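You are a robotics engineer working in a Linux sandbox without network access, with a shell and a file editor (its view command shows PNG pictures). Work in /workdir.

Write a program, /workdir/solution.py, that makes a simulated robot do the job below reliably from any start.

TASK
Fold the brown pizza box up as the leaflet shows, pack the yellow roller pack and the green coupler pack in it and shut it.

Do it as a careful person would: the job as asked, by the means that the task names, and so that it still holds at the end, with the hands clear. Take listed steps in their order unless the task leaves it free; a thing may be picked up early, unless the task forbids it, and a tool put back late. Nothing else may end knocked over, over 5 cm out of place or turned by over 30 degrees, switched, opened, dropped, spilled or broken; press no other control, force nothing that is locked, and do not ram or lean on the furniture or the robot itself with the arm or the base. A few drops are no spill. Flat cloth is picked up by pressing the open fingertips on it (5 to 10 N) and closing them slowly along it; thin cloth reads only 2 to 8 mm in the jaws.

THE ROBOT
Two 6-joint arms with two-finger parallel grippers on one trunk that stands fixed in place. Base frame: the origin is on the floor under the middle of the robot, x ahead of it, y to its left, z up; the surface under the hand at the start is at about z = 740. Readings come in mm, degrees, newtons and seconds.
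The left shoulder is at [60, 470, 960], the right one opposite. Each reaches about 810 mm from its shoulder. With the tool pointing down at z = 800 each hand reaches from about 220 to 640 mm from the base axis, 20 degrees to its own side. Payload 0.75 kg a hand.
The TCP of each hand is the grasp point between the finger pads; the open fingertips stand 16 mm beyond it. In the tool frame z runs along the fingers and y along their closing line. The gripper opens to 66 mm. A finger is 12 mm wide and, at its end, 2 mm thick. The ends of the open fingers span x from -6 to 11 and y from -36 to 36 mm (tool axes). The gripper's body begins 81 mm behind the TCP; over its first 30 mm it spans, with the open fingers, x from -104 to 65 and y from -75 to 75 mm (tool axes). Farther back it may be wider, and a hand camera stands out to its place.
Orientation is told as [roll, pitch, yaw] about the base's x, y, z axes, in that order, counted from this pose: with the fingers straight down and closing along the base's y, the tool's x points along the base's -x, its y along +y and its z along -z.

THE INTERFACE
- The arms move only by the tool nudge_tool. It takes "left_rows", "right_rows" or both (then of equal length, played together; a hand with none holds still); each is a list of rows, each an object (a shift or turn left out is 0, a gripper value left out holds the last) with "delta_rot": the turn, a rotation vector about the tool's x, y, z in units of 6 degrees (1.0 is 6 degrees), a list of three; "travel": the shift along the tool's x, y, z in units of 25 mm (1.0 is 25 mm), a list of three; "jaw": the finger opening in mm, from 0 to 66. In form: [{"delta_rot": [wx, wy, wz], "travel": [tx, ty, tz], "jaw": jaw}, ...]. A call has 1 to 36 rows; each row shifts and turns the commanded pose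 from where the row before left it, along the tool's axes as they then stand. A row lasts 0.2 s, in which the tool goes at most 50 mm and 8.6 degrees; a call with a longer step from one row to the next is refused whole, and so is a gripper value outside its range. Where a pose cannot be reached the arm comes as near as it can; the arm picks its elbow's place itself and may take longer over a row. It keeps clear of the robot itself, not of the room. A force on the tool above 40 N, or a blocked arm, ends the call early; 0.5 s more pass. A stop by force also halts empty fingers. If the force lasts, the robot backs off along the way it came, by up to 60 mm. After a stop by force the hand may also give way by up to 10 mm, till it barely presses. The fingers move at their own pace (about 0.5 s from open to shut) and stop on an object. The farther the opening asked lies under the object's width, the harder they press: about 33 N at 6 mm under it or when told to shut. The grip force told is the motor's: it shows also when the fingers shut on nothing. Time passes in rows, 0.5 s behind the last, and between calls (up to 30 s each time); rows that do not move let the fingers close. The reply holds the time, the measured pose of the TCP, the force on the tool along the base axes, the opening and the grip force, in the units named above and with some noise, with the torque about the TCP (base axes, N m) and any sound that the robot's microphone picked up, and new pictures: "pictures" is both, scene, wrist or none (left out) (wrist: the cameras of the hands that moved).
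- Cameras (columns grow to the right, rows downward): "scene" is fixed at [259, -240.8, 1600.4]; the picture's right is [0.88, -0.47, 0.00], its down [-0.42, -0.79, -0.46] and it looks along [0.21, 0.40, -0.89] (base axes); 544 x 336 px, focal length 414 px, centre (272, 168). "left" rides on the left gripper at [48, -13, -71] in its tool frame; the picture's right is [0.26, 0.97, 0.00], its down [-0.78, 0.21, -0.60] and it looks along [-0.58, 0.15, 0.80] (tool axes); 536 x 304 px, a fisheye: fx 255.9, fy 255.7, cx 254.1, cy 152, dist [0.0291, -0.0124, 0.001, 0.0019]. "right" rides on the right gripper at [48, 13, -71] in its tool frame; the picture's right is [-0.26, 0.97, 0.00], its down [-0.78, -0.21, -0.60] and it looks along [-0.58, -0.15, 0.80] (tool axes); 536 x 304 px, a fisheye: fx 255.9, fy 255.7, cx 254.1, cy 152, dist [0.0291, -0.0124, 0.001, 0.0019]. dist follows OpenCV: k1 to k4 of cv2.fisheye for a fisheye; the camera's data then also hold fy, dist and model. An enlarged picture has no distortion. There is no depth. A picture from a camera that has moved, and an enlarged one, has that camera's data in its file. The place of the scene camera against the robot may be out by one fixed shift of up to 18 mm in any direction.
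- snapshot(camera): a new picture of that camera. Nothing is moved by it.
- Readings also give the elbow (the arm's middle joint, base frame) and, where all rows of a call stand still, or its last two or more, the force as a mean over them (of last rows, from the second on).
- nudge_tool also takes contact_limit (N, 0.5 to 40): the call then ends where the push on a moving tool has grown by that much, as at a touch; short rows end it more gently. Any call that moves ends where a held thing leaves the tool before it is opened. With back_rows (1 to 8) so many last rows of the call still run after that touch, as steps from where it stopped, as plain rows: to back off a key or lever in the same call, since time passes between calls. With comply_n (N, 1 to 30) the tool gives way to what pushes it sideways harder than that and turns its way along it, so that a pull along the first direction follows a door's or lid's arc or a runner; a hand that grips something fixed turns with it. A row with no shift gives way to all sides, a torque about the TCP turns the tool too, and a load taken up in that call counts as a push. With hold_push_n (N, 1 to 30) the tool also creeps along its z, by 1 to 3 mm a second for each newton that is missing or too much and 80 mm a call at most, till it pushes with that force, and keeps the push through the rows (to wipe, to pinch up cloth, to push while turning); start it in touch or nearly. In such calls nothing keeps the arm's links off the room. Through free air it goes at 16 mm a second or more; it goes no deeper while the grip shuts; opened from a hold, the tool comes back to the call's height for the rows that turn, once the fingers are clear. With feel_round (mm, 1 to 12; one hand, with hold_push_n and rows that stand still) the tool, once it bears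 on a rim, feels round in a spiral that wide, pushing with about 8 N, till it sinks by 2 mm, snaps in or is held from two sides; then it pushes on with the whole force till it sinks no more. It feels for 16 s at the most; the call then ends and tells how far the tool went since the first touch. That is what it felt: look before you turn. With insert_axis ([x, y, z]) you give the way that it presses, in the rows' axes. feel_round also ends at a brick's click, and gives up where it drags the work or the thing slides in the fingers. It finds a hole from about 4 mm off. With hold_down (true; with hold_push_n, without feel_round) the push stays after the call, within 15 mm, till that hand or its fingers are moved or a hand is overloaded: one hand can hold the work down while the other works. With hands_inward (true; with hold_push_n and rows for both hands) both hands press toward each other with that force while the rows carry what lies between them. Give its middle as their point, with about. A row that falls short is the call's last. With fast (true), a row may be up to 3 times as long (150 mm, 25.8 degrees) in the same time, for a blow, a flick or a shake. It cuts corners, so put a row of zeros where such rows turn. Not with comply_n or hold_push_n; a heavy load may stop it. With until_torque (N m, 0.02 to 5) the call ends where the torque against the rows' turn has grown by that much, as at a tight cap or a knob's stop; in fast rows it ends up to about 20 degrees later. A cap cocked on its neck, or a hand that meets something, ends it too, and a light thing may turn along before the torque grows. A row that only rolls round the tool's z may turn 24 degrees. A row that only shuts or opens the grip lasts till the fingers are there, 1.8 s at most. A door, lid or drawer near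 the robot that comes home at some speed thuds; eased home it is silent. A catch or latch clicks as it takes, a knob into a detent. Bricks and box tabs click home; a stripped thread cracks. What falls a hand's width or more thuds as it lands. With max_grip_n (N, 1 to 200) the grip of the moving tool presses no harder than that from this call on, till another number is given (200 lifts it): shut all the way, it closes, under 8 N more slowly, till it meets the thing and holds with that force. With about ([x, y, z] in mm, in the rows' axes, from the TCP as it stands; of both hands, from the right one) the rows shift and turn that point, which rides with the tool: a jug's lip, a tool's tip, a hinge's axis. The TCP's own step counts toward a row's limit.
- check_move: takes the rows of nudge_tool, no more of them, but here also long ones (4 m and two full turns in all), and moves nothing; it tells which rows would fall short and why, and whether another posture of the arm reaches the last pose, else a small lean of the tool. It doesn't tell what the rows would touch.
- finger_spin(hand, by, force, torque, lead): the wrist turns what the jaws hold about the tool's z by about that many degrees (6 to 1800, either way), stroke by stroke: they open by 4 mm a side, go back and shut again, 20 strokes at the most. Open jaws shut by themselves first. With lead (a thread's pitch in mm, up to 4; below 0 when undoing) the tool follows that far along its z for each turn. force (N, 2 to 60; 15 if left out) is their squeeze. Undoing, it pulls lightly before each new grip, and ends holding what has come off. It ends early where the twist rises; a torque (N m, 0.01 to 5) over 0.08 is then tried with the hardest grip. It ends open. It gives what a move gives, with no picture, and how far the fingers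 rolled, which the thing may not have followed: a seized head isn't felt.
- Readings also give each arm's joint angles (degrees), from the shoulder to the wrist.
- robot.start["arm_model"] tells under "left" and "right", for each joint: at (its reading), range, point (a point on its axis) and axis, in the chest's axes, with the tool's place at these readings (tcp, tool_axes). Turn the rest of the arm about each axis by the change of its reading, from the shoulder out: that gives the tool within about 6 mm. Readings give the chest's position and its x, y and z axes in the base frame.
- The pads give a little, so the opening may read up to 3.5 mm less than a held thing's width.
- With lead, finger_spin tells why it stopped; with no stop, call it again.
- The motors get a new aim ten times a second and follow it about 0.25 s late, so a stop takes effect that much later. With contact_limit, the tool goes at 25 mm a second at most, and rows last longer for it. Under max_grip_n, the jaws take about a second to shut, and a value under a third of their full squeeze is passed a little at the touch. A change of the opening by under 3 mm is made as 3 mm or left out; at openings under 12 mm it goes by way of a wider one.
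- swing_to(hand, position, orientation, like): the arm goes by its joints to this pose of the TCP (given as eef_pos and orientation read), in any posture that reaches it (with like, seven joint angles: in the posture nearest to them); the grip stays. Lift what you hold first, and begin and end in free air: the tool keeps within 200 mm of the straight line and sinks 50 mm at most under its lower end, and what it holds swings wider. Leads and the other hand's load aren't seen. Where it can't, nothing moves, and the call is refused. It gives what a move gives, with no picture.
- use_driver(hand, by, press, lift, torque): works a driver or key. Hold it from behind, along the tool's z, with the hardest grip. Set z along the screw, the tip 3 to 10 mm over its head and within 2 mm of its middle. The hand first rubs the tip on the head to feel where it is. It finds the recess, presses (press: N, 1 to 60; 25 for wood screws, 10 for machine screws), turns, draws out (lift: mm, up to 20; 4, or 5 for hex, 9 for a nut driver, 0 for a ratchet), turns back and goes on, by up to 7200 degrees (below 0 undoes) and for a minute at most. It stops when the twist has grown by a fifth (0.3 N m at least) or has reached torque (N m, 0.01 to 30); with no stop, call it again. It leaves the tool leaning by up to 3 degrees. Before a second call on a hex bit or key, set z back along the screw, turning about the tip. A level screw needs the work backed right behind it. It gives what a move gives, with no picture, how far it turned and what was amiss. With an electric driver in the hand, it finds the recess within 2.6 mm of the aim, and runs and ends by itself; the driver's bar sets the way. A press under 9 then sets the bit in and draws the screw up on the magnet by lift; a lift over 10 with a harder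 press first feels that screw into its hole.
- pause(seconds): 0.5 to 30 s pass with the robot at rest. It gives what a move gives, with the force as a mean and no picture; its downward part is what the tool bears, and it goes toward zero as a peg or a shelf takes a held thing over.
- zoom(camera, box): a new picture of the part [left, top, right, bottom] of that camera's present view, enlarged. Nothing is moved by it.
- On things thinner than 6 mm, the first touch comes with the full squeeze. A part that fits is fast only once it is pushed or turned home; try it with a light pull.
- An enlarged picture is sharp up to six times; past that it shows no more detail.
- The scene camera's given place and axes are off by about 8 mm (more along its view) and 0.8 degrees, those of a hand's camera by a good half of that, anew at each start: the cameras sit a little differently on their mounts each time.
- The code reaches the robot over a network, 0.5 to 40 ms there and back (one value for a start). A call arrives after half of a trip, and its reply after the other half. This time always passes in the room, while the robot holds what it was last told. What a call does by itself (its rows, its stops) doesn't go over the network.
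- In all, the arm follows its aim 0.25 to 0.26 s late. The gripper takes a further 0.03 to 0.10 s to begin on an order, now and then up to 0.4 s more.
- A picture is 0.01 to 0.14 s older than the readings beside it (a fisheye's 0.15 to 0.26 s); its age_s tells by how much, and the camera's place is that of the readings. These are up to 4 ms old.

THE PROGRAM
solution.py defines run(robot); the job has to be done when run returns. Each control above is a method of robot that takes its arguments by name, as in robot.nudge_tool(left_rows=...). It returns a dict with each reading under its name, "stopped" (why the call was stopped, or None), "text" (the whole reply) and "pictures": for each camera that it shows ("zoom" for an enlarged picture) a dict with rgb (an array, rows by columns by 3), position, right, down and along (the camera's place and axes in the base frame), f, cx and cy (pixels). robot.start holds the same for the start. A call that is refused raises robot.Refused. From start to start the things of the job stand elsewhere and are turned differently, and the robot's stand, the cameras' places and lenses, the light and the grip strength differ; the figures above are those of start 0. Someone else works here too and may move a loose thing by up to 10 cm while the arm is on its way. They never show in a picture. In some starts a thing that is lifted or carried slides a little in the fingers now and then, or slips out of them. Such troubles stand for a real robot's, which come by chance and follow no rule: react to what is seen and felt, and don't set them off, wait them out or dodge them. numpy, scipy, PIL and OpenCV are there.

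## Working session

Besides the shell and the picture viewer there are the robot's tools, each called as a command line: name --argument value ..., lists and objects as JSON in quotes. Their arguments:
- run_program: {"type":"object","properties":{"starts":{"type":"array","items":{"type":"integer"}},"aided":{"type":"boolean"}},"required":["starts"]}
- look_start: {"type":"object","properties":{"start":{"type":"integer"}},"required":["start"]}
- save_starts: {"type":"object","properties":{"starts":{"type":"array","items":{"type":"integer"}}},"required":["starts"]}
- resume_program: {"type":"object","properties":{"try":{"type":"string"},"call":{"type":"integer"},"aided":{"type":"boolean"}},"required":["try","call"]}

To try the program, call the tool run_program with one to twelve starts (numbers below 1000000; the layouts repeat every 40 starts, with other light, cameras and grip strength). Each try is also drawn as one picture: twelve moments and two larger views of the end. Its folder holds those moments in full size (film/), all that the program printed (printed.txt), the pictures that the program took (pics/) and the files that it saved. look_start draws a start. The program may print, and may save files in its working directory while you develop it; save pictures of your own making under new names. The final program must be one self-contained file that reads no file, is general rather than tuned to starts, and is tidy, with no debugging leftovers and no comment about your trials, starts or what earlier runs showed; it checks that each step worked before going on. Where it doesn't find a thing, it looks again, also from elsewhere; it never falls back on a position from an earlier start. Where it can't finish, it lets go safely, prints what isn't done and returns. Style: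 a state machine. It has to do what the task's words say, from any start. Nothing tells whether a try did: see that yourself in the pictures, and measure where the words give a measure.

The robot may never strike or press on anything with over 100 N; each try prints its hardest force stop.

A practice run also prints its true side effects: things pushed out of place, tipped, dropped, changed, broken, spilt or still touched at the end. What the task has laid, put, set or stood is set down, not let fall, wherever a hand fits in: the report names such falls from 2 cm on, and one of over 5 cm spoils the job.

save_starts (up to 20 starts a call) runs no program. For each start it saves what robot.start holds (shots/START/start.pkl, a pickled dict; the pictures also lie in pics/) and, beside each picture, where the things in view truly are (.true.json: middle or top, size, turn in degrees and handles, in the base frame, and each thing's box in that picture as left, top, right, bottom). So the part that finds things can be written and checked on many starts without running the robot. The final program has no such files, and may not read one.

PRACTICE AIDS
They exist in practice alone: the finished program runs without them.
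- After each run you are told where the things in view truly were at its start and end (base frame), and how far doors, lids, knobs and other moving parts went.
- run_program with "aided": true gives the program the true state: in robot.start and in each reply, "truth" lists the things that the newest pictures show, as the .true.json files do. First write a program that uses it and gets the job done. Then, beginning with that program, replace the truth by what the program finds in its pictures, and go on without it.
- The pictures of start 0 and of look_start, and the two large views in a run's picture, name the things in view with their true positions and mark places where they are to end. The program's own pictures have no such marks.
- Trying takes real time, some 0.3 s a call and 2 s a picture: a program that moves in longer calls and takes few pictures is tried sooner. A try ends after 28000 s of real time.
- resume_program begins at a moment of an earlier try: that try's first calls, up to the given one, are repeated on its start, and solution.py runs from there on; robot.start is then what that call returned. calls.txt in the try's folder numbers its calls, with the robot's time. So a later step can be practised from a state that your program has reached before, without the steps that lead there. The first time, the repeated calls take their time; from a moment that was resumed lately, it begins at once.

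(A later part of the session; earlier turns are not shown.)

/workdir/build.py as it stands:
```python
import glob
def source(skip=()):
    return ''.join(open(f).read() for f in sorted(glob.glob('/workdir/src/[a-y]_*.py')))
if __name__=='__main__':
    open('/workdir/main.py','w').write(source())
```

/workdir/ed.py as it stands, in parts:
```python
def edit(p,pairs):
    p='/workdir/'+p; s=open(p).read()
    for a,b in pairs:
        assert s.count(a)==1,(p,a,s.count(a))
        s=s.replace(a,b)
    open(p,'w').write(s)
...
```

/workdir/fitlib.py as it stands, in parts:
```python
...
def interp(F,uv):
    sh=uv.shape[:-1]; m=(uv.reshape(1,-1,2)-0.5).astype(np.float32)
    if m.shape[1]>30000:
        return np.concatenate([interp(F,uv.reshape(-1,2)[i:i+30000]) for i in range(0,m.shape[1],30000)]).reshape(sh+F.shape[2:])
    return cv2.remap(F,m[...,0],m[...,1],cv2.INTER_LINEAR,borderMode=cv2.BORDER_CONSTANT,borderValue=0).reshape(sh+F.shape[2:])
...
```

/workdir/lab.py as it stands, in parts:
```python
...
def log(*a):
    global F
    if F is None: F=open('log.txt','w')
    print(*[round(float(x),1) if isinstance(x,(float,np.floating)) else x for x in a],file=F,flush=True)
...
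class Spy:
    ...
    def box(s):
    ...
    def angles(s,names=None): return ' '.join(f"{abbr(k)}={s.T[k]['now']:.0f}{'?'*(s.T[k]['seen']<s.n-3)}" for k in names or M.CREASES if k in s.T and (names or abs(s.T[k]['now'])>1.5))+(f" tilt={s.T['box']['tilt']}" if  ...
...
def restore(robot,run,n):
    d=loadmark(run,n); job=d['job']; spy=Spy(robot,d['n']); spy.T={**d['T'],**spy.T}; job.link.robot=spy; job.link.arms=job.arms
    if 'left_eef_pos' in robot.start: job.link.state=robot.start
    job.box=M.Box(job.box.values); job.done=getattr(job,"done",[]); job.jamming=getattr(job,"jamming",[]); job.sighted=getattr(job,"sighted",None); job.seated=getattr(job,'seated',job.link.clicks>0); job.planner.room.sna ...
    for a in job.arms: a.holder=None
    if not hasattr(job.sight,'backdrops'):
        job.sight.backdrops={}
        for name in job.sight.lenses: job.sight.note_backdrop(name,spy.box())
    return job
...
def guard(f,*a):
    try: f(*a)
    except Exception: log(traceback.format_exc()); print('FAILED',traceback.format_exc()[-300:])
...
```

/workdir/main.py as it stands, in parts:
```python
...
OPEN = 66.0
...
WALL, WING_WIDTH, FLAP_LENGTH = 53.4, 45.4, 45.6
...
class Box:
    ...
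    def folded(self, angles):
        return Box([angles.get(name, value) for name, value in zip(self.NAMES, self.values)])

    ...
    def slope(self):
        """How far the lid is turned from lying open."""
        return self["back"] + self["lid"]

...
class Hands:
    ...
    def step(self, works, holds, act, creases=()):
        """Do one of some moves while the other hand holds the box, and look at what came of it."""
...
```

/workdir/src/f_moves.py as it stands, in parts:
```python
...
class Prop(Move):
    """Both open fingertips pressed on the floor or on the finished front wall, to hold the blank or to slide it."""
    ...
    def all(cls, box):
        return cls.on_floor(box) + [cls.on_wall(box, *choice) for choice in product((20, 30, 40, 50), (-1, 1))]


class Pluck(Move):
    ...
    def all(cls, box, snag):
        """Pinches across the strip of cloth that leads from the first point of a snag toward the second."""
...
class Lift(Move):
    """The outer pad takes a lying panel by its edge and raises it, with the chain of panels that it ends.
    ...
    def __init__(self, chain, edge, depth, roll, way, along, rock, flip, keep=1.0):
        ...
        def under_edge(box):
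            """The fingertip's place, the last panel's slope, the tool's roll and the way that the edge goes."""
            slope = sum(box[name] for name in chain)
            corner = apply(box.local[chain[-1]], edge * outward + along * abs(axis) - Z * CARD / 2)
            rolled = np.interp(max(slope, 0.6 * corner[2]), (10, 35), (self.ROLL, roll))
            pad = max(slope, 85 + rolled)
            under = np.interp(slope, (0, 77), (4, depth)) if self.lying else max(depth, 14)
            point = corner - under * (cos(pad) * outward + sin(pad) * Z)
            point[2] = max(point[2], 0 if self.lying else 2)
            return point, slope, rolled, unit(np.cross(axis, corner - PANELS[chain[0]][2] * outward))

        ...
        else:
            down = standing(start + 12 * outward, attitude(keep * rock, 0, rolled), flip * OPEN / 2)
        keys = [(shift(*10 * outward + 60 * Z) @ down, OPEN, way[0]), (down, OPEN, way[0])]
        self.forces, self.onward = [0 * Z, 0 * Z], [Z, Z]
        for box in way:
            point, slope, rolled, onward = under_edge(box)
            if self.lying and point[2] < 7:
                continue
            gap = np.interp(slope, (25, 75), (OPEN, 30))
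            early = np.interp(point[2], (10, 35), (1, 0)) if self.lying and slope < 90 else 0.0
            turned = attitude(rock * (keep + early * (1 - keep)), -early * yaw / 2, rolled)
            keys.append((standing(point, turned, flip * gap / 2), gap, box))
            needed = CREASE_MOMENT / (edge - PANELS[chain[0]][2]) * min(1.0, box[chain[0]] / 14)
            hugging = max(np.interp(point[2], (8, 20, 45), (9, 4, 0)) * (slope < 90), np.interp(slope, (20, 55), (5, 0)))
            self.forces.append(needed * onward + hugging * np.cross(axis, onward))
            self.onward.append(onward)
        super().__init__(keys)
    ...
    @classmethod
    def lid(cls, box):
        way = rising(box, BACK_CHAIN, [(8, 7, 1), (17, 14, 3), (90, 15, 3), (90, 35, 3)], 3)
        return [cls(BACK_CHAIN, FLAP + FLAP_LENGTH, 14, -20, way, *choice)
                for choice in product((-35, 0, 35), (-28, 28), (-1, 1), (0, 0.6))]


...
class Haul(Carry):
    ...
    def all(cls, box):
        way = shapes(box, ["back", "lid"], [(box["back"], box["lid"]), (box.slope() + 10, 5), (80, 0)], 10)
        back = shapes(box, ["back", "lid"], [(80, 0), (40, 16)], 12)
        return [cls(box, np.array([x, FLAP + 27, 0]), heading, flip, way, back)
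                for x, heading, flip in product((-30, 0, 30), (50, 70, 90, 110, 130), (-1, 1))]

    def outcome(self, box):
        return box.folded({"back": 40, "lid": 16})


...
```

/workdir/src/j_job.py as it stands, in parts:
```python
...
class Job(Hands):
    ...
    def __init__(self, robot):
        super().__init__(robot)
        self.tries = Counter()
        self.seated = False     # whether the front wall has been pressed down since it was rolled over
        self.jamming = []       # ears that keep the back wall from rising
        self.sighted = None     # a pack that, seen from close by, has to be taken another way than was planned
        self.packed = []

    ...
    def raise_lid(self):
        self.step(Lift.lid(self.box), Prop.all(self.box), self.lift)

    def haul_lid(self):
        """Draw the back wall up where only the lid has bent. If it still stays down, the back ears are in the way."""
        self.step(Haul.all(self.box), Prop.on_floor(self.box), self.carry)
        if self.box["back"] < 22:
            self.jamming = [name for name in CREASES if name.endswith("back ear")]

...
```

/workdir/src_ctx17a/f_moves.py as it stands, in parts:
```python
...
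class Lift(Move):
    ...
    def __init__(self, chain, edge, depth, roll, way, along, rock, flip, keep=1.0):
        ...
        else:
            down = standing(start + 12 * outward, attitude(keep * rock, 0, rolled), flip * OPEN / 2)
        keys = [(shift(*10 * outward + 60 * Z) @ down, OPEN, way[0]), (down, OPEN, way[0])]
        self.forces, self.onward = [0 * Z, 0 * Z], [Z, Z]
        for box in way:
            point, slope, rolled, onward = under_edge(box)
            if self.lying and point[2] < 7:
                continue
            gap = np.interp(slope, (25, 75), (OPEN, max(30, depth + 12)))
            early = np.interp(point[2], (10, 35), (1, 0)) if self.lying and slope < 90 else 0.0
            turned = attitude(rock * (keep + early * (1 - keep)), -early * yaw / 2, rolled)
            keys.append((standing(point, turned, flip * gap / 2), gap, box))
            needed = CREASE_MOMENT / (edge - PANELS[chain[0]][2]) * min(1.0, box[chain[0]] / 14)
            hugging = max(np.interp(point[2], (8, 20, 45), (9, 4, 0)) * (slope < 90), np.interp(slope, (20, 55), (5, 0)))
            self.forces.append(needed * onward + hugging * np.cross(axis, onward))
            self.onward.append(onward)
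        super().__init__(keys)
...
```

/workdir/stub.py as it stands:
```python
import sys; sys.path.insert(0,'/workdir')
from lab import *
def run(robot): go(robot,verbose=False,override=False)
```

resume_program --try "105_start83" --call 492 --aided true

```text
start 83: the program ran to its end; ended at 894 s after 44 calls; force stops 0; side effects: none; picture: runs/108_start83/film.png
truly, at the start (base frame, mm): brown pizza box middle [411.0, 91.0, 741.0], turned 18.0 degrees; yellow roller pack middle [291.0, -223.0, 757.0], turned -97.0 degrees; brown pizza box inside top [410.0, 92.0, 743.0], turned 18.0 degrees; green coupler pack middle [400.0, -237.0, 757.0], turned -97.0 degrees; brown pizza box left side middle [298.0, 55.0, 741.0], turned to 0.0 degrees (shut 90.0, open 0.0); brown pizza box left back ear middle [266.0, 157.0, 741.0], turned to 0.0 degrees (shut 90.0, open 0.0); brown pizza box left front ear middle [331.0, -48.0, 741.0], turned to -0.0 degrees (shut 90.0, open 0.0); brown pizza box back wall middle [378.0, 194.0, 741.0], turned to -0.0 degrees (shut 90.0, open 0.0); brown pizza box front wall middle [444.0, -12.0, 741.0], turned to -0.0 degrees (shut 90.0, open 0.0); small plywood board middle [345.0, -230.0, 744.0], turned -97.0 degrees; brown pizza box wall top middle [453.0, -41.0, 741.0], turned to -0.0 degrees (shut 90.0, open 0.0); brown pizza box inner wall middle [462.0, -69.0, 741.0], turned to -0.0 degrees (shut 90.0, open 0.0); brown pizza box right side middle [524.0, 127.0, 741.0], turned to 0.0 degrees (shut 90.0, open 0.0); brown pizza box left lid wing middle [243.0, 262.0, 741.0], turned to 0.0 degrees (shut 90.0, open 0.0); brown pizza box right back ear middle [491.0, 229.0, 741.0], turned to 0.0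 degrees (shut 90.0, open 0.0); brown pizza box lid middle [346.0, 292.0, 741.0], turned to 0.0 degrees (shut 90.0, open 0.0)
truly, at the end (base frame, mm): brown pizza box middle [358.0, 54.0, 741.0], turned 2.0 degrees; yellow roller pack middle [291.0, -223.0, 757.0], turned -97.0 degrees; brown pizza box inside top [358.0, 56.0, 743.0], turned 2.0 degrees; green coupler pack middle [400.0, -237.0, 757.0], turned -97.0 degrees; brown pizza box lid flap middle [350.0, 298.0, 895.0], turned to -0.7 degrees (shut 90.0, open 0.0); small plywood board middle [345.0, -230.0, 744.0], turned -97.0 degrees; brown pizza box lid middle [352.0, 234.0, 820.0], turned to 29.1 degrees (shut 90.0, open 0.0); brown pizza box right lid wing middle [459.0, 240.0, 822.0], turned to 0.0 degrees (shut 90.0, open 0.0); brown pizza box left lid wing middle [245.0, 233.0, 822.0], turned to 0.1 degrees (shut 90.0, open 0.0); brown pizza box wall top middle [360.0, -24.0, 795.0], turned to 90.2 degrees (shut 90.0, open 0.0); cross coupler middle [545.0, -385.0, 753.0], turned -45.0 degrees; brown pizza box front wall middle [360.0, -27.0, 768.0], turned to 89.5 degrees (shut 90.0, open 0.0); brown pizza box inner wall middle [360.0, -20.0, 768.0], turned to 89.1 degrees (shut 90.0, open 0.0); teal gear motor middle [545.0, -486.0, 758.0], turned -90.0 degrees; brown pizza box right back ear middle [418.0, 135.0, 768.0], turned to 88.4 degrees (shut 90.0, open 0.0); brown pizza box back wall middle [354.0, 161.0, 751.0], turned to 21.1 degrees (shut 90.0, open 0.0)
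truly, parts that move: brown pizza box left side turns from 90 (shut) to 0 (open) degrees: 0 at the start, 0 to 90 on the way, 90 at the end; brown pizza box left back ear turns from 90 (shut) to 0 (open) degrees: 0 at the start, 0 to 92.5 on the way, 92.4 at the end; brown pizza box left front ear turns from 90 (shut) to 0 (open) degrees: -0 at the start, -0 to 89.6 on the way, 89.6 at the end; brown pizza box back wall turns from 90 (shut) to 0 (open) degrees: -0 at the start, -0.3 to 52 on the way, 21.1 at the end; brown pizza box front wall turns from 90 (shut) to 0 (open) degrees: -0 at the start, -0 to 90.6 on the way, 89.5 at the end; brown pizza box wall top turns from 90 (shut) to 0 (open) degrees: -0 at the start, -0 to 90.2 on the way, 90.2 at the end; brown pizza box inner wall turns from 90 (shut) to 0 (open) degrees: -0 at the start, -0 to 89.2 on the way, 89.1 at the end; brown pizza box right side turns from 90 (shut) to 0 (open) degrees: 0 at the start, 0 to 89.3 on the way, 89.3 at the end
```

```bash
cd /workdir; cut -c1-200 runs/108_start83/log.txt
```

```text
plan 4.1 [366.2  58.9   0.6] left Haul back,lid,flap tip[ 30 300  74] z[ 3 -9 -4] y[ 0  4 -9] crowd 0.0 hold  tip[ 0 25  7] z[ 0  5 -8] y[10  0  0]
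  495 look [366.5  59.4   0.7] err [5.1 2.  0.3] fit  
     499 pressed r e [ 0 -1  0] g 65.8 F 24 1.3 F [ 6.  11.4 20.4] K [ 8.5 12.1 16.4] sag [-4.8 -6.9 11.7]
  501 look [365.6  57.3   1. ] err [5.4 2.1 0.3] fit  
   T 503 21 tip [ 17.  336.9  90.1] z [ 3.4 -8.5 -4. ] lag [-1.4 -1.4  0.1] g 65.6 F [-4.  -1.6  4.2] back=0 lid=24 flap=1 FBE=88 NBE=92
   T 505 3 tip [ 29.5 300.6  73.5] z [ 3.4 -8.5 -4. ] lag [ 0.5 -0.9  0.1] g 65.6 F [-5.6 -0.5  4.8] back=0 lid=24 flap=1 FBE=88 NBE=92
   T 507 2 tip [ 30.7 301.   73.5] z [ 3.5 -8.5 -4. ] lag [-0.7 -1.3  0.1] g 33.6 F [-4.7  0.1  3.9] back=0 lid=24 flap=1 FBE=88 NBE=92
   T 509 6 tip [ 30.4 301.   72.2] z [ 3.4 -8.5 -4. ] lag [-0.4 -1.3  1.4] g 1.8 F [-5.1  0.6  4.1] back=-0 lid=23 flap=2 FBE=88 NBE=92
     509 gripped l e [ 0  1 -1] g 1.8 F 7 held [-0.6 -1.4  0.1] 0.3
   T 511 5 tip [ 29.9 289.   97.9] z [ 3.4 -8.2 -4.7] lag [0.1 2.9 0.3] g 1.8 F [ 7.4 -1.5 -8.7] back=6 lid=25 flap=-1 FBE=88 NBE=92
   T 513 6 tip [ 27.6 269.8 129.7] z [ 3.3 -7.5 -5.8] lag [2.4 4.2 3.1] g 1.8 F [  2.3  -4.2 -12. ] back=14 lid=26 flap=-3 FBE=88 NBE=92
   T 515 8 tip [ 24.8 224.5 178.3] z [ 3.2 -5.6 -7.6] lag [5.2 1.5 6.5] g 1.8 F [  3.6  -3.2 -11.5] back=30 lid=29 flap=-4 FBE=88 NBE=92
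   T 517 9 tip [ 26.8 151.4 217.5] z [ 3.2 -2.4 -9.1] lag [ 3.2 -1.8  7.3] g 1.8 F [-6.6  5.1 -7.4] back=45 lid=36 flap=-5 FBE=88 NBE=92
   T 519 3 tip [ 27.9 125.8 224.3] z [ 3.3 -1.3 -9.3] lag [ 2.1 -4.3  7.2] g 1.8 F [-4.9  8.  -6.5] back=50 lid=37 flap=-5 FBE=88 NBE=92
     520 dwelt l e [-2  3 -6] g 1.8 F 10 held [-3.8 -0.9 -0. ] 1.2
   T 522 6 tip [ 26.1 185.  206.4] z [ 3.3 -3.6 -8.7] lag [3.9 0.1 3.6] g 1.8 F [ 9.9 -8.2 -4.6] back=44 lid=25 flap=-2 FBE=88 NBE=92
   T 524 4 tip [ 25.6 219.  185.3] z [ 3.4 -5.1 -7.9] lag [4.4 3.5 0.1] g 1.8 F [-0.8 -0.7  4.2] back=31 lid=29 flap=-2 FBE=88 NBE=92
  536 look [362.8  55.7   2.1] err [5.2 1.3 0.3] fit  back=20 lid=31 flap=-6 | back=21 lid=29 flap=-1
```

```bash
cd /workdir; python3 - <<'E'
from ed import edit
edit('src/f_moves.py',[('(box.slope() + 10, 5), (80, 0)], 10)','(box.slope() + 10, 5), (96, 0)], 10)'),('[(80, 0), (40, 16)], 12)','[(96, 0), (46, 14)], 12)'),
('return box.folded({"back": 40, "lid": 16})','return box.folded({"back": 36, "lid": 24})')])
edit('src/j_job.py',[('''        if self.box["back"] < 22:
''','''        if self.box["back"] < 15:
''')])
E
python3 build.py; (JAM=1 timeout 550 python3 t18.py 3 0 5 > /tmp/a.txt 2>&1 &  JAM=1 timeout 550 python3 t18.py 1 12 22 > /tmp/b.txt 2>&1; wait); cat /tmp/a.txt /tmp/b.txt | sed 's/^\([0-9]*\).*seat/\1/'
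cat > solution.py <<'E'
import sys; sys.path.insert(0,'/workdir')
from lab import *
def run(robot):
    job=restore(robot,'105_start83/',492); job.jamming=[]; OPT.update(override=False,verbose=False)
    guard(job.run); log('END',job.link.robot.angles())
E
```

```text
33 back:l13 back:l8 NWg:l10 (330,144,-9) FWg:l3 NWg:l3 FWg:l11 back:l8 (318,126,-9) back:l8 flap:l7 (318,36,0) y:r10 g:r17 back:l33  48
02 back:l10 back:l8 NWg:l8 FWg:l11 NWg:l2 FWg:l2 back:l3 back:l13 flap:l2 y:r45 **0** (354,81,0) g:r55 **1** (390,126,0) back:l22  44
52 back:l11 back:l2 NWg:l2 FWg:l17 NWg:l2 FWg:l2 back:l3 back:l8 flap:l4 y:r16 g:r32 back:l28  42
13 (402,126,0) back:l4 (354,54,0) back:l2 NWg:l2 FWg:l16 NWg:l2 FWg:l2 back:l5 back:l7 flap:l4 y:r16 (318,0,0) g:r9 back:l32  56
122 back:l6 back:l2 NWg:l2 (378,36,27) FWg:l4 (366,18,0) NWg:l0 FWg:l2 back:l5 back:l7 flap:l5 y:r13 g:r16 back:l24  53
223 (390,72,0) back:l5 back:l4 NWg:l2 (330,144,-9) FWg:l4 NWg:l3 FWg:l10 back:l5 (306,126,0) back:l7 flap:l3 (306,36,0) y:r9 g:r16 back:l35  65
```

resume_program --try "105_start83" --call 492 --aided true

```text
start 83: the program ran to its end; ended at 1688 s after 441 calls; force stops 0; side effects: none; picture: runs/109_start83/film.png
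truly, at the start (base frame, mm): brown pizza box middle [411.0, 91.0, 741.0], turned 18.0 degrees; yellow roller pack middle [291.0, -223.0, 757.0], turned -97.0 degrees; brown pizza box inside top [410.0, 92.0, 743.0], turned 18.0 degrees; green coupler pack middle [400.0, -237.0, 757.0], turned -97.0 degrees; brown pizza box left side middle [298.0, 55.0, 741.0], turned to 0.0 degrees (shut 90.0, open 0.0); brown pizza box left back ear middle [266.0, 157.0, 741.0], turned to 0.0 degrees (shut 90.0, open 0.0); brown pizza box left front ear middle [331.0, -48.0, 741.0], turned to -0.0 degrees (shut 90.0, open 0.0); brown pizza box back wall middle [378.0, 194.0, 741.0], turned to -0.0 degrees (shut 90.0, open 0.0); brown pizza box front wall middle [444.0, -12.0, 741.0], turned to -0.0 degrees (shut 90.0, open 0.0); small plywood board middle [345.0, -230.0, 744.0], turned -97.0 degrees; brown pizza box wall top middle [453.0, -41.0, 741.0], turned to -0.0 degrees (shut 90.0, open 0.0); brown pizza box inner wall middle [462.0, -69.0, 741.0], turned to -0.0 degrees (shut 90.0, open 0.0); brown pizza box right side middle [524.0, 127.0, 741.0], turned to 0.0 degrees (shut 90.0, open 0.0); brown pizza box left lid wing middle [243.0, 262.0, 741.0], turned to 0.0 degrees (shut 90.0, open 0.0); brown pizza box right back ear middle [491.0, 229.0, 741.0], turned to 0.0 degrees (shut 90.0, open 0.0); brown pizza box lid middle [346.0, 292.0, 741.0], turned to 0.0 degrees (shut 90.0, open 0.0)
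truly, at the end (base frame, mm): brown pizza box middle [362.0, 74.0, 741.0], turned 2.0 degrees; yellow roller pack middle [291.0, -223.0, 757.0], turned -97.0 degrees; brown pizza box inside top [362.0, 76.0, 743.0], turned 2.0 degrees; green coupler pack middle [400.0, -237.0, 757.0], turned -97.0 degrees; small plywood board middle [345.0, -230.0, 744.0], turned -97.0 degrees; brown pizza box lid flap middle [353.0, 378.0, 788.0], turned to 1.1 degrees (shut 90.0, open 0.0); brown pizza box right lid wing middle [443.0, 284.0, 785.0], turned to 89.7 degrees (shut 90.0, open 0.0); brown pizza box left lid wing middle [270.0, 279.0, 785.0], turned to 93.9 degrees (shut 90.0, open 0.0); brown pizza box lid middle [356.0, 283.0, 765.0], turned to 8.0 degrees (shut 90.0, open 0.0); cross coupler middle [545.0, -385.0, 753.0], turned -45.0 degrees; brown pizza box wall top middle [364.0, -5.0, 795.0], turned to 89.8 degrees (shut 90.0, open 0.0); brown pizza box front wall middle [364.0, -8.0, 768.0], turned to 89.5 degrees (shut 90.0, open 0.0); brown pizza box inner wall middle [364.0, -1.0, 768.0], turned to 89.4 degrees (shut 90.0, open 0.0); brown pizza box right back ear middle [422.0, 155.0, 768.0], turned to 88.2 degrees (shut 90.0, open 0.0); teal gear motor middle [545.0, -486.0, 758.0], turned -90.0 degrees; brown pizza box back wall middle [359.0, 182.0, 744.0], turned to 5.5 degrees (shut 90.0, open 0.0)
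truly, parts that move: brown pizza box left side turns from 90 (shut) to 0 (open) degrees: 0 at the start, 0 to 90 on the way, 89.9 at the end; brown pizza box left back ear turns from 90 (shut) to 0 (open) degrees: 0 at the start, 0 to 92.4 on the way, 92.1 at the end; brown pizza box left front ear turns from 90 (shut) to 0 (open) degrees: -0 at the start, -0 to 90.4 on the way, 89.6 at the end; brown pizza box back wall turns from 90 (shut) to 0 (open) degrees: -0 at the start, -0.2 to 69.1 on the way, 5.5 at the end; brown pizza box front wall turns from 90 (shut) to 0 (open) degrees: -0 at the start, -0 to 90.5 on the way, 89.5 at the end; brown pizza box wall top turns from 90 (shut) to 0 (open) degrees: -0 at the start, -0 to 90.2 on the way, 89.8 at the end; brown pizza box inner wall turns from 90 (shut) to 0 (open) degrees: -0 at the start, -0 to 89.4 on the way, 89.4 at the end; brown pizza box right side turns from 90 (shut) to 0 (open) degrees: 0 at the start, 0 to 89.3 on the way, 89.3 at the end
Not done: folding the lid's wings and flap, packing the packs, shutting the lid
```

```bash
cd /workdir; cut -c1-200 runs/109_start83/log.txt | grep -v "^plan\|pressed\|look.*fit  $\|down l\|rock l\| up l" | head -60
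```

```text
== 492 haul_lid t 836 0
     507 gripped l e [-1  0 -3] g 1.8 F 5 held [-0.8 -0.6 -0.1] 0.2
     510 dwelt l e [-1  4 -7] g 1.8 F 15 held [-2.7 -1.1 -0.1] 0.8
  523 look [363.6  57.3   1.4] err [5.  2.9 0.4] fit  back=30 lid=28 flap=-1 | back=30 lid=27 flap=-1
== 523 bend_wing FWg NWg t 896 60
     538 gripped l e [0 0 0] g 1.9 F 6 held [-0.7  0.4 -0.1] 0.5
     540 dwelt l e [-4  1  0] g 1.8 F 12 held [-0.4  0.4 -0.1] 0.1
  553 look [362.9  56.8   1.4] err [4.6 2.1 0.4] fit  NWg=69 back=30 lid=24 | NWg=71 back=30 lid=24
== 553 bend_wing FWg t 956 118
     567 gripped l e [ 2 -1  3] g 1.9 F 4 held [-0.3  0.5 -0.1] 0.3
     569 dwelt l e [0 0 2] g 1.9 F 10 held [-0.3  0.9 -0.2] 0.4
  582 look [363.2  59.5   1.1] err [4.6 1.9 0.1] fit  FWg=71 back=26 lid=29 | FWg=71 back=24 lid=30
== 582 press_wing FWg NWg t 1008 173
     597 play l e [ 0 -1  0] g 64.3 F 33 [69, 0, 0] held [ 0.4 -0.  -0.1] 0.1
     599 dwelt l e [0 0 0] g 17.8 F 17 held [ 0.3  0.1 -0.1] 0.1
  612 look [364.1  59.6   1.1] err [5.1 0.9 0.4] fit  NWg=91 back=1 lid=7 | NWg=94 back=2 lid=5
== 612 press_wing FWg t 1072 244
     629 dwelt l e [ 5 -2  2] g 19.7 F 14 held [ 0.  -0.  -0.1] 0.3
  642 look [364.3  60.4   1.6] err [5.3 0.7 0.2] fit  FWg=90 back=-0 lid=7 | FWg=90 back=2 lid=5
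== 642 raise_lid t 1134 317
  683 look [365.   63.3   1.5] err [5.  0.6 0.1] fit  back=3 lid=7 flap=-5 | back=3 lid=6 flap=1
== 683 raise_lid t 1212 416
  724 look [365.5  66.5   1.7] err [ 5.2  0.8 -0.1] fit  back=4 lid=6 flap=-4 | back=3 lid=6 flap=1
== 724 raise_lid t 1290 506
  767 look [365.9  68.    1.9] err [5.2 0.7 0.2] fit  back=5 lid=7 flap=-5 | back=4 lid=7 flap=1
== 767 raise_lid t 1370 604
  809 look [364.6  67.4   2.3] err [5.3 0.7 0.5] fit  back=6 lid=8 flap=-6 | back=5 lid=8 flap=1
== 809 raise_lid t 1451 697
  850 look [365.2  70.6   2.4] err [5.2 0.9 0.3] fit  back=6 lid=8 flap=-6 | back=5 lid=8 flap=1
== 850 raise_lid t 1530 790
  891 look [366.1  72.    1.8] err [5.1 0.6 0.4] fit  back=6 lid=8 flap=-6 | back=5 lid=8 flap=1
== 891 raise_lid t 1608 877
  933 look [367.   74.7   1.9] err [5.  1.1 0.5] fit  back=7 lid=7 flap=-6 | back=6 lid=8 flap=1
END front=90 top=90 inner=89 back=6 lid=8 FW=89? FWg=90 FFE=90 FBE=88 NW=90? NWg=94 NFE=90 NBE=92?
```

```bash
cd /workdir; python3 - <<'E'
from ed import edit
edit('src/f_moves.py',[('''            under = np.interp(slope, (0, 77), (4, depth)) if self.lying else max(depth, 14)
''','''            under = max(np.interp(slope, (0, 40, 77), (4, min(depth, 9), depth)), 0 if self.lying else 14)
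'''),
('(OPEN, 30)','(OPEN, max(30, depth + 12))'),
('def lid(cls, box):','def lid(cls, box, depth):'),
('FLAP + FLAP_LENGTH, 14, -20','FLAP + FLAP_LENGTH, depth, -20')])
edit('src/j_job.py',[('''        self.step(Lift.lid(self.box), Prop.all(self.box), self.lift)
''','''        """Raise the back wall by the lid. Where the lid's crease gives, the finger has to reach farther down."""
        self.step(Lift.lid(self.box, 38 if self.limp else 14), Prop.all(self.box), self.lift)
        self.limp = self.limp or self.box["back"] < 34
'''),
('''        self.jamming = []''','''        self.limp = False       # whether the lid's crease has proved weaker than the back wall's
        self.jamming = []''')])
E
sed -i 's/job.jamming=getattr(job,"jamming",\[\]);/job.jamming=getattr(job,"jamming",[]); job.limp=getattr(job,"limp",False);/' lab.py
python3 build.py
cat > solution.py <<'E'
import sys; sys.path.insert(0,'/workdir')
from lab import *
def run(robot):
    job=restore(robot,'109_start83/',642); job.limp=True; OPT.update(override=False,verbose=False)
    guard(job.run); log('END',job.link.robot.angles())
E
```

```text
(no output)
```

resume_program --try "109_start83" --call 642 --aided true

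```text
start 83: the program ran to its end; ended at 1431 s after 205 calls; force stops 0; side effects: none; picture: runs/110_start83/film.png
truly, at the start (base frame, mm): brown pizza box middle [411.0, 91.0, 741.0], turned 18.0 degrees; yellow roller pack middle [291.0, -223.0, 757.0], turned -97.0 degrees; brown pizza box inside top [410.0, 92.0, 743.0], turned 18.0 degrees; green coupler pack middle [400.0, -237.0, 757.0], turned -97.0 degrees; brown pizza box left side middle [298.0, 55.0, 741.0], turned to 0.0 degrees (shut 90.0, open 0.0); brown pizza box left back ear middle [266.0, 157.0, 741.0], turned to 0.0 degrees (shut 90.0, open 0.0); brown pizza box left front ear middle [331.0, -48.0, 741.0], turned to -0.0 degrees (shut 90.0, open 0.0); brown pizza box back wall middle [378.0, 194.0, 741.0], turned to -0.0 degrees (shut 90.0, open 0.0); brown pizza box front wall middle [444.0, -12.0, 741.0], turned to -0.0 degrees (shut 90.0, open 0.0); small plywood board middle [345.0, -230.0, 744.0], turned -97.0 degrees; brown pizza box wall top middle [453.0, -41.0, 741.0], turned to -0.0 degrees (shut 90.0, open 0.0); brown pizza box inner wall middle [462.0, -69.0, 741.0], turned to -0.0 degrees (shut 90.0, open 0.0); brown pizza box right side middle [524.0, 127.0, 741.0], turned to 0.0 degrees (shut 90.0, open 0.0); brown pizza box left lid wing middle [243.0, 262.0, 741.0], turned to 0.0 degrees (shut 90.0, open 0.0); brown pizza box right back ear middle [491.0, 229.0, 741.0], turned to 0.0 degrees (shut 90.0, open 0.0); brown pizza box lid middle [346.0, 292.0, 741.0], turned to 0.0 degrees (shut 90.0, open 0.0)
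truly, at the end (base frame, mm): brown pizza box middle [351.0, 23.0, 741.0], turned 0.0 degrees; yellow roller pack middle [318.0, 34.0, 751.0], turned -91.0 degrees; brown pizza box inside top [351.0, 24.0, 743.0], turned 0.0 degrees; green coupler pack middle [381.0, 32.0, 751.0], turned -91.0 degrees; small plywood board middle [345.0, -230.0, 744.0], turned -97.0 degrees; brown pizza box wall top middle [350.0, -56.0, 795.0], turned to 90.0 degrees (shut 90.0, open 0.0); brown pizza box front wall middle [350.0, -59.0, 768.0], turned to 89.5 degrees (shut 90.0, open 0.0); brown pizza box inner wall middle [350.0, -52.0, 768.0], turned to 89.2 degrees (shut 90.0, open 0.0); brown pizza box lid flap middle [350.0, -48.0, 766.0], turned to 85.0 degrees (shut 90.0, open 0.0); cross coupler middle [545.0, -385.0, 753.0], turned -45.0 degrees; brown pizza box lid middle [351.0, 30.0, 791.0], turned to 94.7 degrees (shut 90.0, open 0.0); teal gear motor middle [545.0, -486.0, 758.0], turned -90.0 degrees; brown pizza box right side middle [442.0, 22.0, 768.0], turned to 89.7 degrees (shut 90.0, open 0.0); brown pizza box right lid wing middle [438.0, 27.0, 771.0], turned to 88.1 degrees (shut 90.0, open 0.0); brown pizza box left side middle [259.0, 23.0, 768.0], turned to 89.9 degrees (shut 90.0, open 0.0); brown pizza box left lid wing middle [265.0, 28.0, 771.0], turned to 92.8 degrees (shut 90.0, open 0.0)
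truly, parts that move: brown pizza box left side turns from 90 (shut) to 0 (open) degrees: 0 at the start, 0 to 90 on the way, 89.9 at the end; brown pizza box left back ear turns from 90 (shut) to 0 (open) degrees: 0 at the start, 0 to 105.2 on the way, 89.5 at the end; brown pizza box left front ear turns from 90 (shut) to 0 (open) degrees: -0 at the start, -0 to 90.3 on the way, 89.6 at the end; brown pizza box back wall turns from 90 (shut) to 0 (open) degrees: -0 at the start, -0.2 to 90.5 on the way, 87.8 at the end; brown pizza box front wall turns from 90 (shut) to 0 (open) degrees: -0 at the start, -0 to 90.5 on the way, 89.5 at the end; brown pizza box wall top turns from 90 (shut) to 0 (open) degrees: -0 at the start, -0 to 90.2 on the way, 90 at the end; brown pizza box inner wall turns from 90 (shut) to 0 (open) degrees: -0 at the start, -0 to 89.2 on the way, 89.2 at the end; brown pizza box right side turns from 90 (shut) to 0 (open) degrees: 0 at the start, 0 to 89.7 on the way, 89.7 at the end
The box is folded, packed and shut.
```

```bash
cd /workdir; cut -c1-200 runs/110_start83/log.txt | grep -v "^plan\|pressed\|look.*fit  $\|down l\|rock l\| up l" | head -40
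```

```text
== 642 raise_lid t 1134 0
  684 look [366.3  63.4   1.1] err [5.  1.4 0.1] fit  back=33 lid=19 flap=23 | back=31 lid=21 flap=18
== 684 bend_flap t 1206 71
     698 gripped l e [-1  0 -3] g 1.8 F 3 held [-0.2  0.5  0.1] 0.2
     700 dwelt l e [-1  1 -1] g 1.8 F 9 held [-0.3  0.5  0.2] 0.5
  713 look [366.1  64.4   1.1] err [ 5.1  1.  -0.3] fit  flap=65 back=28 lid=19 | flap=64 back=28 lid=20
== 713 stow YRP t 1262 125
  716 search [ 298. -222.  -90.  746.] 0.7 [291.0, -223.0, 757.0] -97.0 749.0 0
shift left Carry FW tip[ 92 -30  30] z[  0  -3 -10] y[-10   0   0] [366.1  64.4   1.1] -> [354.  18.   0.]
     722 gripped l e [ 2 -1  1] g 1.8 F 5
     724 shifted l e [2 0 1] g 1.8 F 18
  734 inspect [ 299.3 -216.2  -97.5  740. ] 0.6 [291.0, -223.0, 757.0] -97.0 749.0 0
  737 inspect [ 296.6 -221.5  -96.3  749. ] 0.9 [291.0, -223.0, 757.0] -97.0 749.0 0
     742 gripped r e [ 1  0 -1] g 45.0 F 7
     748 set r e [0 2 5] g 45.0 F 2
  752 inspect [322.1  30.8 -89.9 740. ] 0.9 [317.0, 29.0, 751.0] -90.0 743.0 0
== 759 stow GCP t 1322 175
  762 search [ 404. -232.  -90.  746.] 0.6 [400.0, -237.0, 757.0] -97.0 749.0 0
  764 inspect [ 406.6 -235.9  -96.8  749. ] 1.0 [400.0, -237.0, 757.0] -97.0 749.0 0
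  768 inspect [ 405.1 -237.7  -96.8  749. ] 1.0 [400.0, -237.0, 757.0] -97.0 749.0 0
     773 gripped r e [ 1  1 -1] g 49.0 F 6
     779 set r e [0 1 0] g 49.0 F 16
  783 inspect [385.1  30.3 -91.  740. ] 1.0 [381.0, 29.0, 751.0] -90.0 743.0 0
== 790 shut_lid t 1360 207
  tight route left 8.6 [-13, 5, 8, 6, -13, 5, 8, 6]
  847 look [355.7  23.2  -0.2] err [5.1 0.5 0.2] fit  back=91 lid=96 flap=87 | back=88? lid=95 flap=85
END front=90 top=90 inner=89 back=88? lid=95 flap=85 FW=90 FWg=88 FFE=90 FBE=90? NW=90 NWg=93 NFE=90? NBE=90?
```

```bash
cd /workdir; rm -rf src_ctx17b; cp -r src src_ctx17b; python3 final.py sol_111.py; cp stub.py solution.py; df -h /workdir | tail -1; du -sh runs
```

```text
unused defs []
never read []
lines 2462 longest 129 over 125: 4
/dev/vda        252G   15G   68G  18% /
13G	runs
```

run_program --starts '[85,94,98,101,102,103,106,109,113,115,119,123]'

```text
start 85: the program ran to its end; ended at 1688 s after 958 calls; force stops 0; side effects: none; picture: runs/111_start85/film.png
truly, at the start (base frame, mm): brown pizza box middle [459.0, 211.0, 741.0], turned -2.0 degrees; yellow roller pack middle [334.0, -112.0, 757.0], turned -86.0 degrees; brown pizza box inside top [459.0, 213.0, 743.0], turned -2.0 degrees; green coupler pack middle [444.0, -105.0, 757.0], turned -86.0 degrees; small plywood board middle [389.0, -109.0, 744.0], turned -86.0 degrees; brown pizza box inner wall middle [454.0, 44.0, 741.0], turned to -0.0 degrees (shut 90.0, open 0.0); brown pizza box left front ear middle [338.0, 107.0, 741.0], turned to -0.0 degrees (shut 90.0, open 0.0); brown pizza box wall top middle [455.0, 73.0, 741.0], turned to -0.0 degrees (shut 90.0, open 0.0); brown pizza box front wall middle [456.0, 103.0, 741.0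], turned to -0.0 degrees (shut 90.0, open 0.0); brown pizza box left side middle [341.0, 214.0, 741.0], turned to 0.0 degrees (shut 90.0, open 0.0); brown pizza box left back ear middle [344.0, 322.0, 741.0], turned to 0.0 degrees (shut 90.0, open 0.0); brown pizza box back wall middle [462.0, 320.0, 741.0], turned to -0.0 degrees (shut 90.0, open 0.0); brown pizza box right front ear middle [574.0, 101.0, 741.0], turned to -0.0 degrees (shut 90.0, open 0.0); brown pizza box left lid wing middle [357.0, 429.0, 741.0], turned to 0.0 degrees (shut 90.0, open 0.0); brown pizza box lid middle [464.0, 423.0, 741.0], turned to 0.0 degrees (shut 90.0, open 0.0); brown pizza box right side middle [577.0, 208.0, 741.0], turned to 0.0 degrees (shut 90.0, open 0.0)
truly, at the end (base frame, mm): brown pizza box middle [361.0, 57.0, 741.0], turned 0.0 degrees; small plywood board middle [389.0, -109.0, 744.0], turned -86.0 degrees; brown pizza box wall top middle [361.0, -22.0, 795.0], turned to 89.8 degrees (shut 90.0, open 0.0); brown pizza box front wall middle [361.0, -25.0, 768.0], turned to 89.5 degrees (shut 90.0, open 0.0); cross coupler middle [595.0, -285.0, 753.0], turned -45.0 degrees; brown pizza box inner wall middle [361.0, -18.0, 768.0], turned to 89.5 degrees (shut 90.0, open 0.0); brown pizza box lid flap middle [361.0, -13.0, 766.0], turned to 85.1 degrees (shut 90.0, open 0.0); teal gear motor middle [595.0, -386.0, 758.0], turned -90.0 degrees; brown pizza box lid middle [361.0, 64.0, 791.0], turned to 94.7 degrees (shut 90.0, open 0.0); nylon spacer middle [690.0, -280.0, 758.0], turned -90.0 degrees; nylon spacer middle [690.0, -310.0, 758.0], turned -90.0 degrees; brown pizza box left side middle [270.0, 57.0, 768.0], turned to 90.4 degrees (shut 90.0,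 open 0.0); brown pizza box right side middle [453.0, 57.0, 768.0], turned to 90.1 degrees (shut 90.0, open 0.0); brown pizza box left lid wing middle [276.0, 62.0, 771.0], turned to 94.9 degrees (shut 90.0, open 0.0); brown pizza box right lid wing middle [448.0, 62.0, 771.0], turned to 90.0 degrees (shut 90.0, open 0.0); brass thumb nut middle [690.0, -340.0, 754.0], turned -90.0 degrees
truly, parts that move: brown pizza box inner wall turns from 90 (shut) to 0 (open) degrees: -0 at the start, -0.2 to 102.2 on the way, 89.5 at the end; brown pizza box left front ear turns from 90 (shut) to 0 (open) degrees: -0 at the start, -72.8 to 147.4 on the way, 89.6 at the end; brown pizza box wall top turns from 90 (shut) to 0 (open) degrees: -0 at the start, -0.1 to 97.5 on the way, 89.8 at the end; brown pizza box front wall turns from 90 (shut) to 0 (open) degrees: -0 at the start, -3.6 to 90.6 on the way, 89.5 at the end; brown pizza box left side turns from 90 (shut) to 0 (open) degrees: 0 at the start, 0 to 159.3 on the way, 90.4 at the end; brown pizza box left back ear turns from 90 (shut) to 0 (open) degrees: 0 at the start, -72.7 to 159.5 on the way, 89.5 at the end; brown pizza box back wall turns from 90 (shut) to 0 (open) degrees: -0 at the start, -2.7 to 90.5 on the way, 87.8 at the end; brown pizza box right front ear turns from 90 (shut) to 0 (open) degrees: -0 at the start, -73.4 to 144 on the way, 89.6 at the end
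The box is folded, packed and shut.

start 94: the program ran to its end; ended at 1504 s after 876 calls; force stops 1, the hardest at 40 N; side effects: none; picture: runs/111_start94/film.png
truly, at the start (base frame, mm): brown pizza box middle [393.0, 133.0, 741.0], turned 35.0 degrees; yellow roller pack middle [335.0, -183.0, 757.0], turned -66.0 degrees; brown pizza box inside top [392.0, 134.0, 743.0], turned 35.0 degrees; green coupler pack middle [436.0, -138.0, 757.0], turned -66.0 degrees; small plywood board middle [386.0, -161.0, 744.0], turned -66.0 degrees; brown pizza box left side middle [296.0, 65.0, 741.0], turned to 0.0 degrees (shut 90.0, open 0.0); brown pizza box back wall middle [331.0, 222.0, 741.0], turned to -0.0 degrees (shut 90.0, open 0.0); brown pizza box left back ear middle [235.0, 153.0, 741.0], turned to 0.0 degrees (shut 90.0, open 0.0); brown pizza box front wall middle [455.0, 45.0, 741.0], turned to -0.0 degrees (shut 90.0, open 0.0); brown pizza box left front ear middle [359.0, -23.0, 741.0], turned to -0.0 degrees (shut 90.0, open 0.0); brown pizza box right side middle [490.0, 201.0, 741.0], turned to -0.0 degrees (shut 90.0, open 0.0); brown pizza box wall top middle [473.0, 20.0, 741.0], turned to -0.0 degrees (shut 90.0, open 0.0); brown pizza box lid middle [271.0, 306.0, 741.0], turned to -0.0 degrees (shut 90.0, open 0.0); brown pizza box right back ear middle [428.0, 289.0, 741.0], turned to 0.0 degrees (shut 90.0, open 0.0); brown pizza box left lid wing middle [182.0, 247.0, 741.0], turned to 0.0 degrees (shut 90.0, open 0.0); brown pizza box inner wall middle [490.0, -4.0, 741.0], turned to -0.0 degrees (shut 90.0, open 0.0)
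truly, at the end (base frame, mm): brown pizza box middle [316.0, 42.0, 741.0], turned 0.0 degrees; small plywood board middle [386.0, -161.0, 744.0], turned -66.0 degrees; cross coupler middle [545.0, -335.0, 753.0], turned -45.0 degrees; brown pizza box wall top middle [316.0, -36.0, 795.0], turned to 90.2 degrees (shut 90.0, open 0.0); brown pizza box front wall middle [316.0, -40.0, 768.0], turned to 89.5 degrees (shut 90.0, open 0.0); brown pizza box lid flap middle [316.0, -28.0, 766.0], turned to 85.1 degrees (shut 90.0, open 0.0); teal gear motor middle [545.0, -436.0, 758.0], turned -90.0 degrees; nylon spacer middle [640.0, -330.0, 758.0], turned -90.0 degrees; nylon spacer middle [640.0, -360.0, 758.0], turned -90.0 degrees; brown pizza box lid middle [316.0, 49.0, 791.0], turned to 94.7 degrees (shut 90.0, open 0.0); pin rack middle [640.0, -375.0, 747.0], turned -90.0 degrees; brown pizza box right side middle [407.0, 42.0, 768.0], turned to 89.7 degrees (shut 90.0, open 0.0); brown pizza box right lid wing middle [403.0, 47.0, 771.0], turned to 89.9 degrees (shut 90.0, open 0.0); brown pizza box left side middle [224.0, 42.0, 768.0], turned to 89.7 degrees (shut 90.0, open 0.0); brown pizza box left lid wing middle [230.0, 47.0, 771.0], turned to 92.0 degrees (shut 90.0, open 0.0); roller post middle [715.0, -308.0, 760.0], turned -90.0 degrees
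truly, parts that move: brown pizza box left side turns from 90 (shut) to 0 (open) degrees: 0 at the start, 0 to 151.2 on the way, 89.7 at the end; brown pizza box back wall turns from 90 (shut) to 0 (open) degrees: -0 at the start, -0.9 to 90.5 on the way, 87.8 at the end; brown pizza box left back ear turns from 90 (shut) to 0 (open) degrees: 0 at the start, -45.4 to 159.9 on the way, 89.5 at the end; brown pizza box front wall turns from 90 (shut) to 0 (open) degrees: -0 at the start, -0.1 to 90.8 on the way, 89.5 at the end; brown pizza box left front ear turns from 90 (shut) to 0 (open) degrees: -0 at the start, -45.4 to 146.5 on the way, 89.6 at the end; brown pizza box right side turns from 90 (shut) to 0 (open) degrees: -0 at the start, -0 to 150.7 on the way, 89.7 at the end; brown pizza box wall top turns from 90 (shut) to 0 (open) degrees: -0 at the start, -0 to 97.4 on the way, 90.2 at the end; brown pizza box lid turns from 90 (shut) to 0 (open) degrees: -0 at the start, -0 to 94.7 on the way, 94.7 at the end
While raising the side walls and their ears: stopped in row 4 (left hand): the force on the tool passed its limit at 40 N (the readings are from after the stop); the commanded pose is now the measured one
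The box is folded, packed and shut.

start 98: the program ran to its end; ended at 1567 s after 902 calls; force stops 0; side effects: none; picture: runs/111_start98/film.png
truly, at the start (base frame, mm): brown pizza box middle [297.0, 87.0, 741.0], turned -2.0 degrees; yellow roller pack middle [294.0, -245.0, 757.0], turned -94.0 degrees; brown pizza box inside top [297.0, 89.0, 743.0], turned -2.0 degrees; green coupler pack middle [404.0, -252.0, 757.0], turned -94.0 degrees; small plywood board middle [349.0, -249.0, 744.0], turned -94.0 degrees; brown pizza box inner wall middle [292.0, -80.0, 741.0], turned to -0.0 degrees (shut 90.0, open 0.0); brown pizza box right side middle [415.0, 84.0, 741.0], turned to 0.0 degrees (shut 90.0, open 0.0); brown pizza box back wall middle [300.0, 195.0, 741.0], turned to -0.0 degrees (shut 90.0, open 0.0); brown pizza box right back ear middle [418.0, 191.0, 741.0], turned to 0.0 degrees (shut 90.0, open 0.0); box leaflet middle [624.0, -91.0, 873.0], turned -86.0 degrees; brown pizza box wall top middle [293.0, -51.0, 741.0], turned to -0.0 degrees (shut 90.0, open 0.0); brown pizza box front wall middle [294.0, -21.0, 741.0], turned to -0.0 degrees (shut 90.0, open 0.0); brown pizza box right front ear middle [412.0, -24.0, 741.0], turned to -0.0 degrees (shut 90.0, open 0.0); cross coupler middle [495.0, -435.0, 753.0], turned -45.0 degrees; brown pizza box left side middle [179.0, 91.0, 741.0], turned to 0.0 degrees (shut 90.0, open 0.0); brown pizza box left back ear middle [182.0, 198.0, 741.0], turned to 0.0 degrees (shut 90.0, open 0.0)
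truly, at the end (base frame, mm): brown pizza box middle [351.0, 24.0, 741.0], turned 0.0 degrees; small plywood board middle [349.0, -249.0, 744.0], turned -94.0 degrees; brown pizza box wall top middle [351.0, -55.0, 795.0], turned to 85.9 degrees (shut 90.0, open 0.0); brown pizza box front wall middle [351.0, -58.0, 768.0], turned to 89.5 degrees (shut 90.0, open 0.0); brown pizza box inner wall middle [351.0, -51.0, 769.0], turned to 93.3 degrees (shut 90.0, open 0.0); cross coupler middle [495.0, -435.0, 753.0], turned -45.0 degrees; brown pizza box lid flap middle [351.0, -46.0, 766.0], turned to 85.1 degrees (shut 90.0, open 0.0); box leaflet middle [624.0, -91.0, 873.0], turned -86.0 degrees; brown pizza box lid middle [351.0, 31.0, 791.0], turned to 94.7 degrees (shut 90.0, open 0.0); teal gear motor middle [495.0, -536.0, 758.0], turned -90.0 degrees; brown pizza box right side middle [443.0, 24.0, 768.0], turned to 90.0 degrees (shut 90.0, open 0.0); brown pizza box right lid wing middle [438.0, 29.0, 771.0], turned to 91.7 degrees (shut 90.0, open 0.0); brown pizza box left side middle [260.0, 24.0, 768.0], turned to 89.9 degrees (shut 90.0, open 0.0); brown pizza box left lid wing middle [265.0, 28.0, 771.0], turned to 93.0 degrees (shut 90.0, open 0.0); pin rack middle [590.0, -475.0, 747.0], turned -90.0 degrees; roller post middle [665.0, -408.0, 760.0], turned -90.0 degrees
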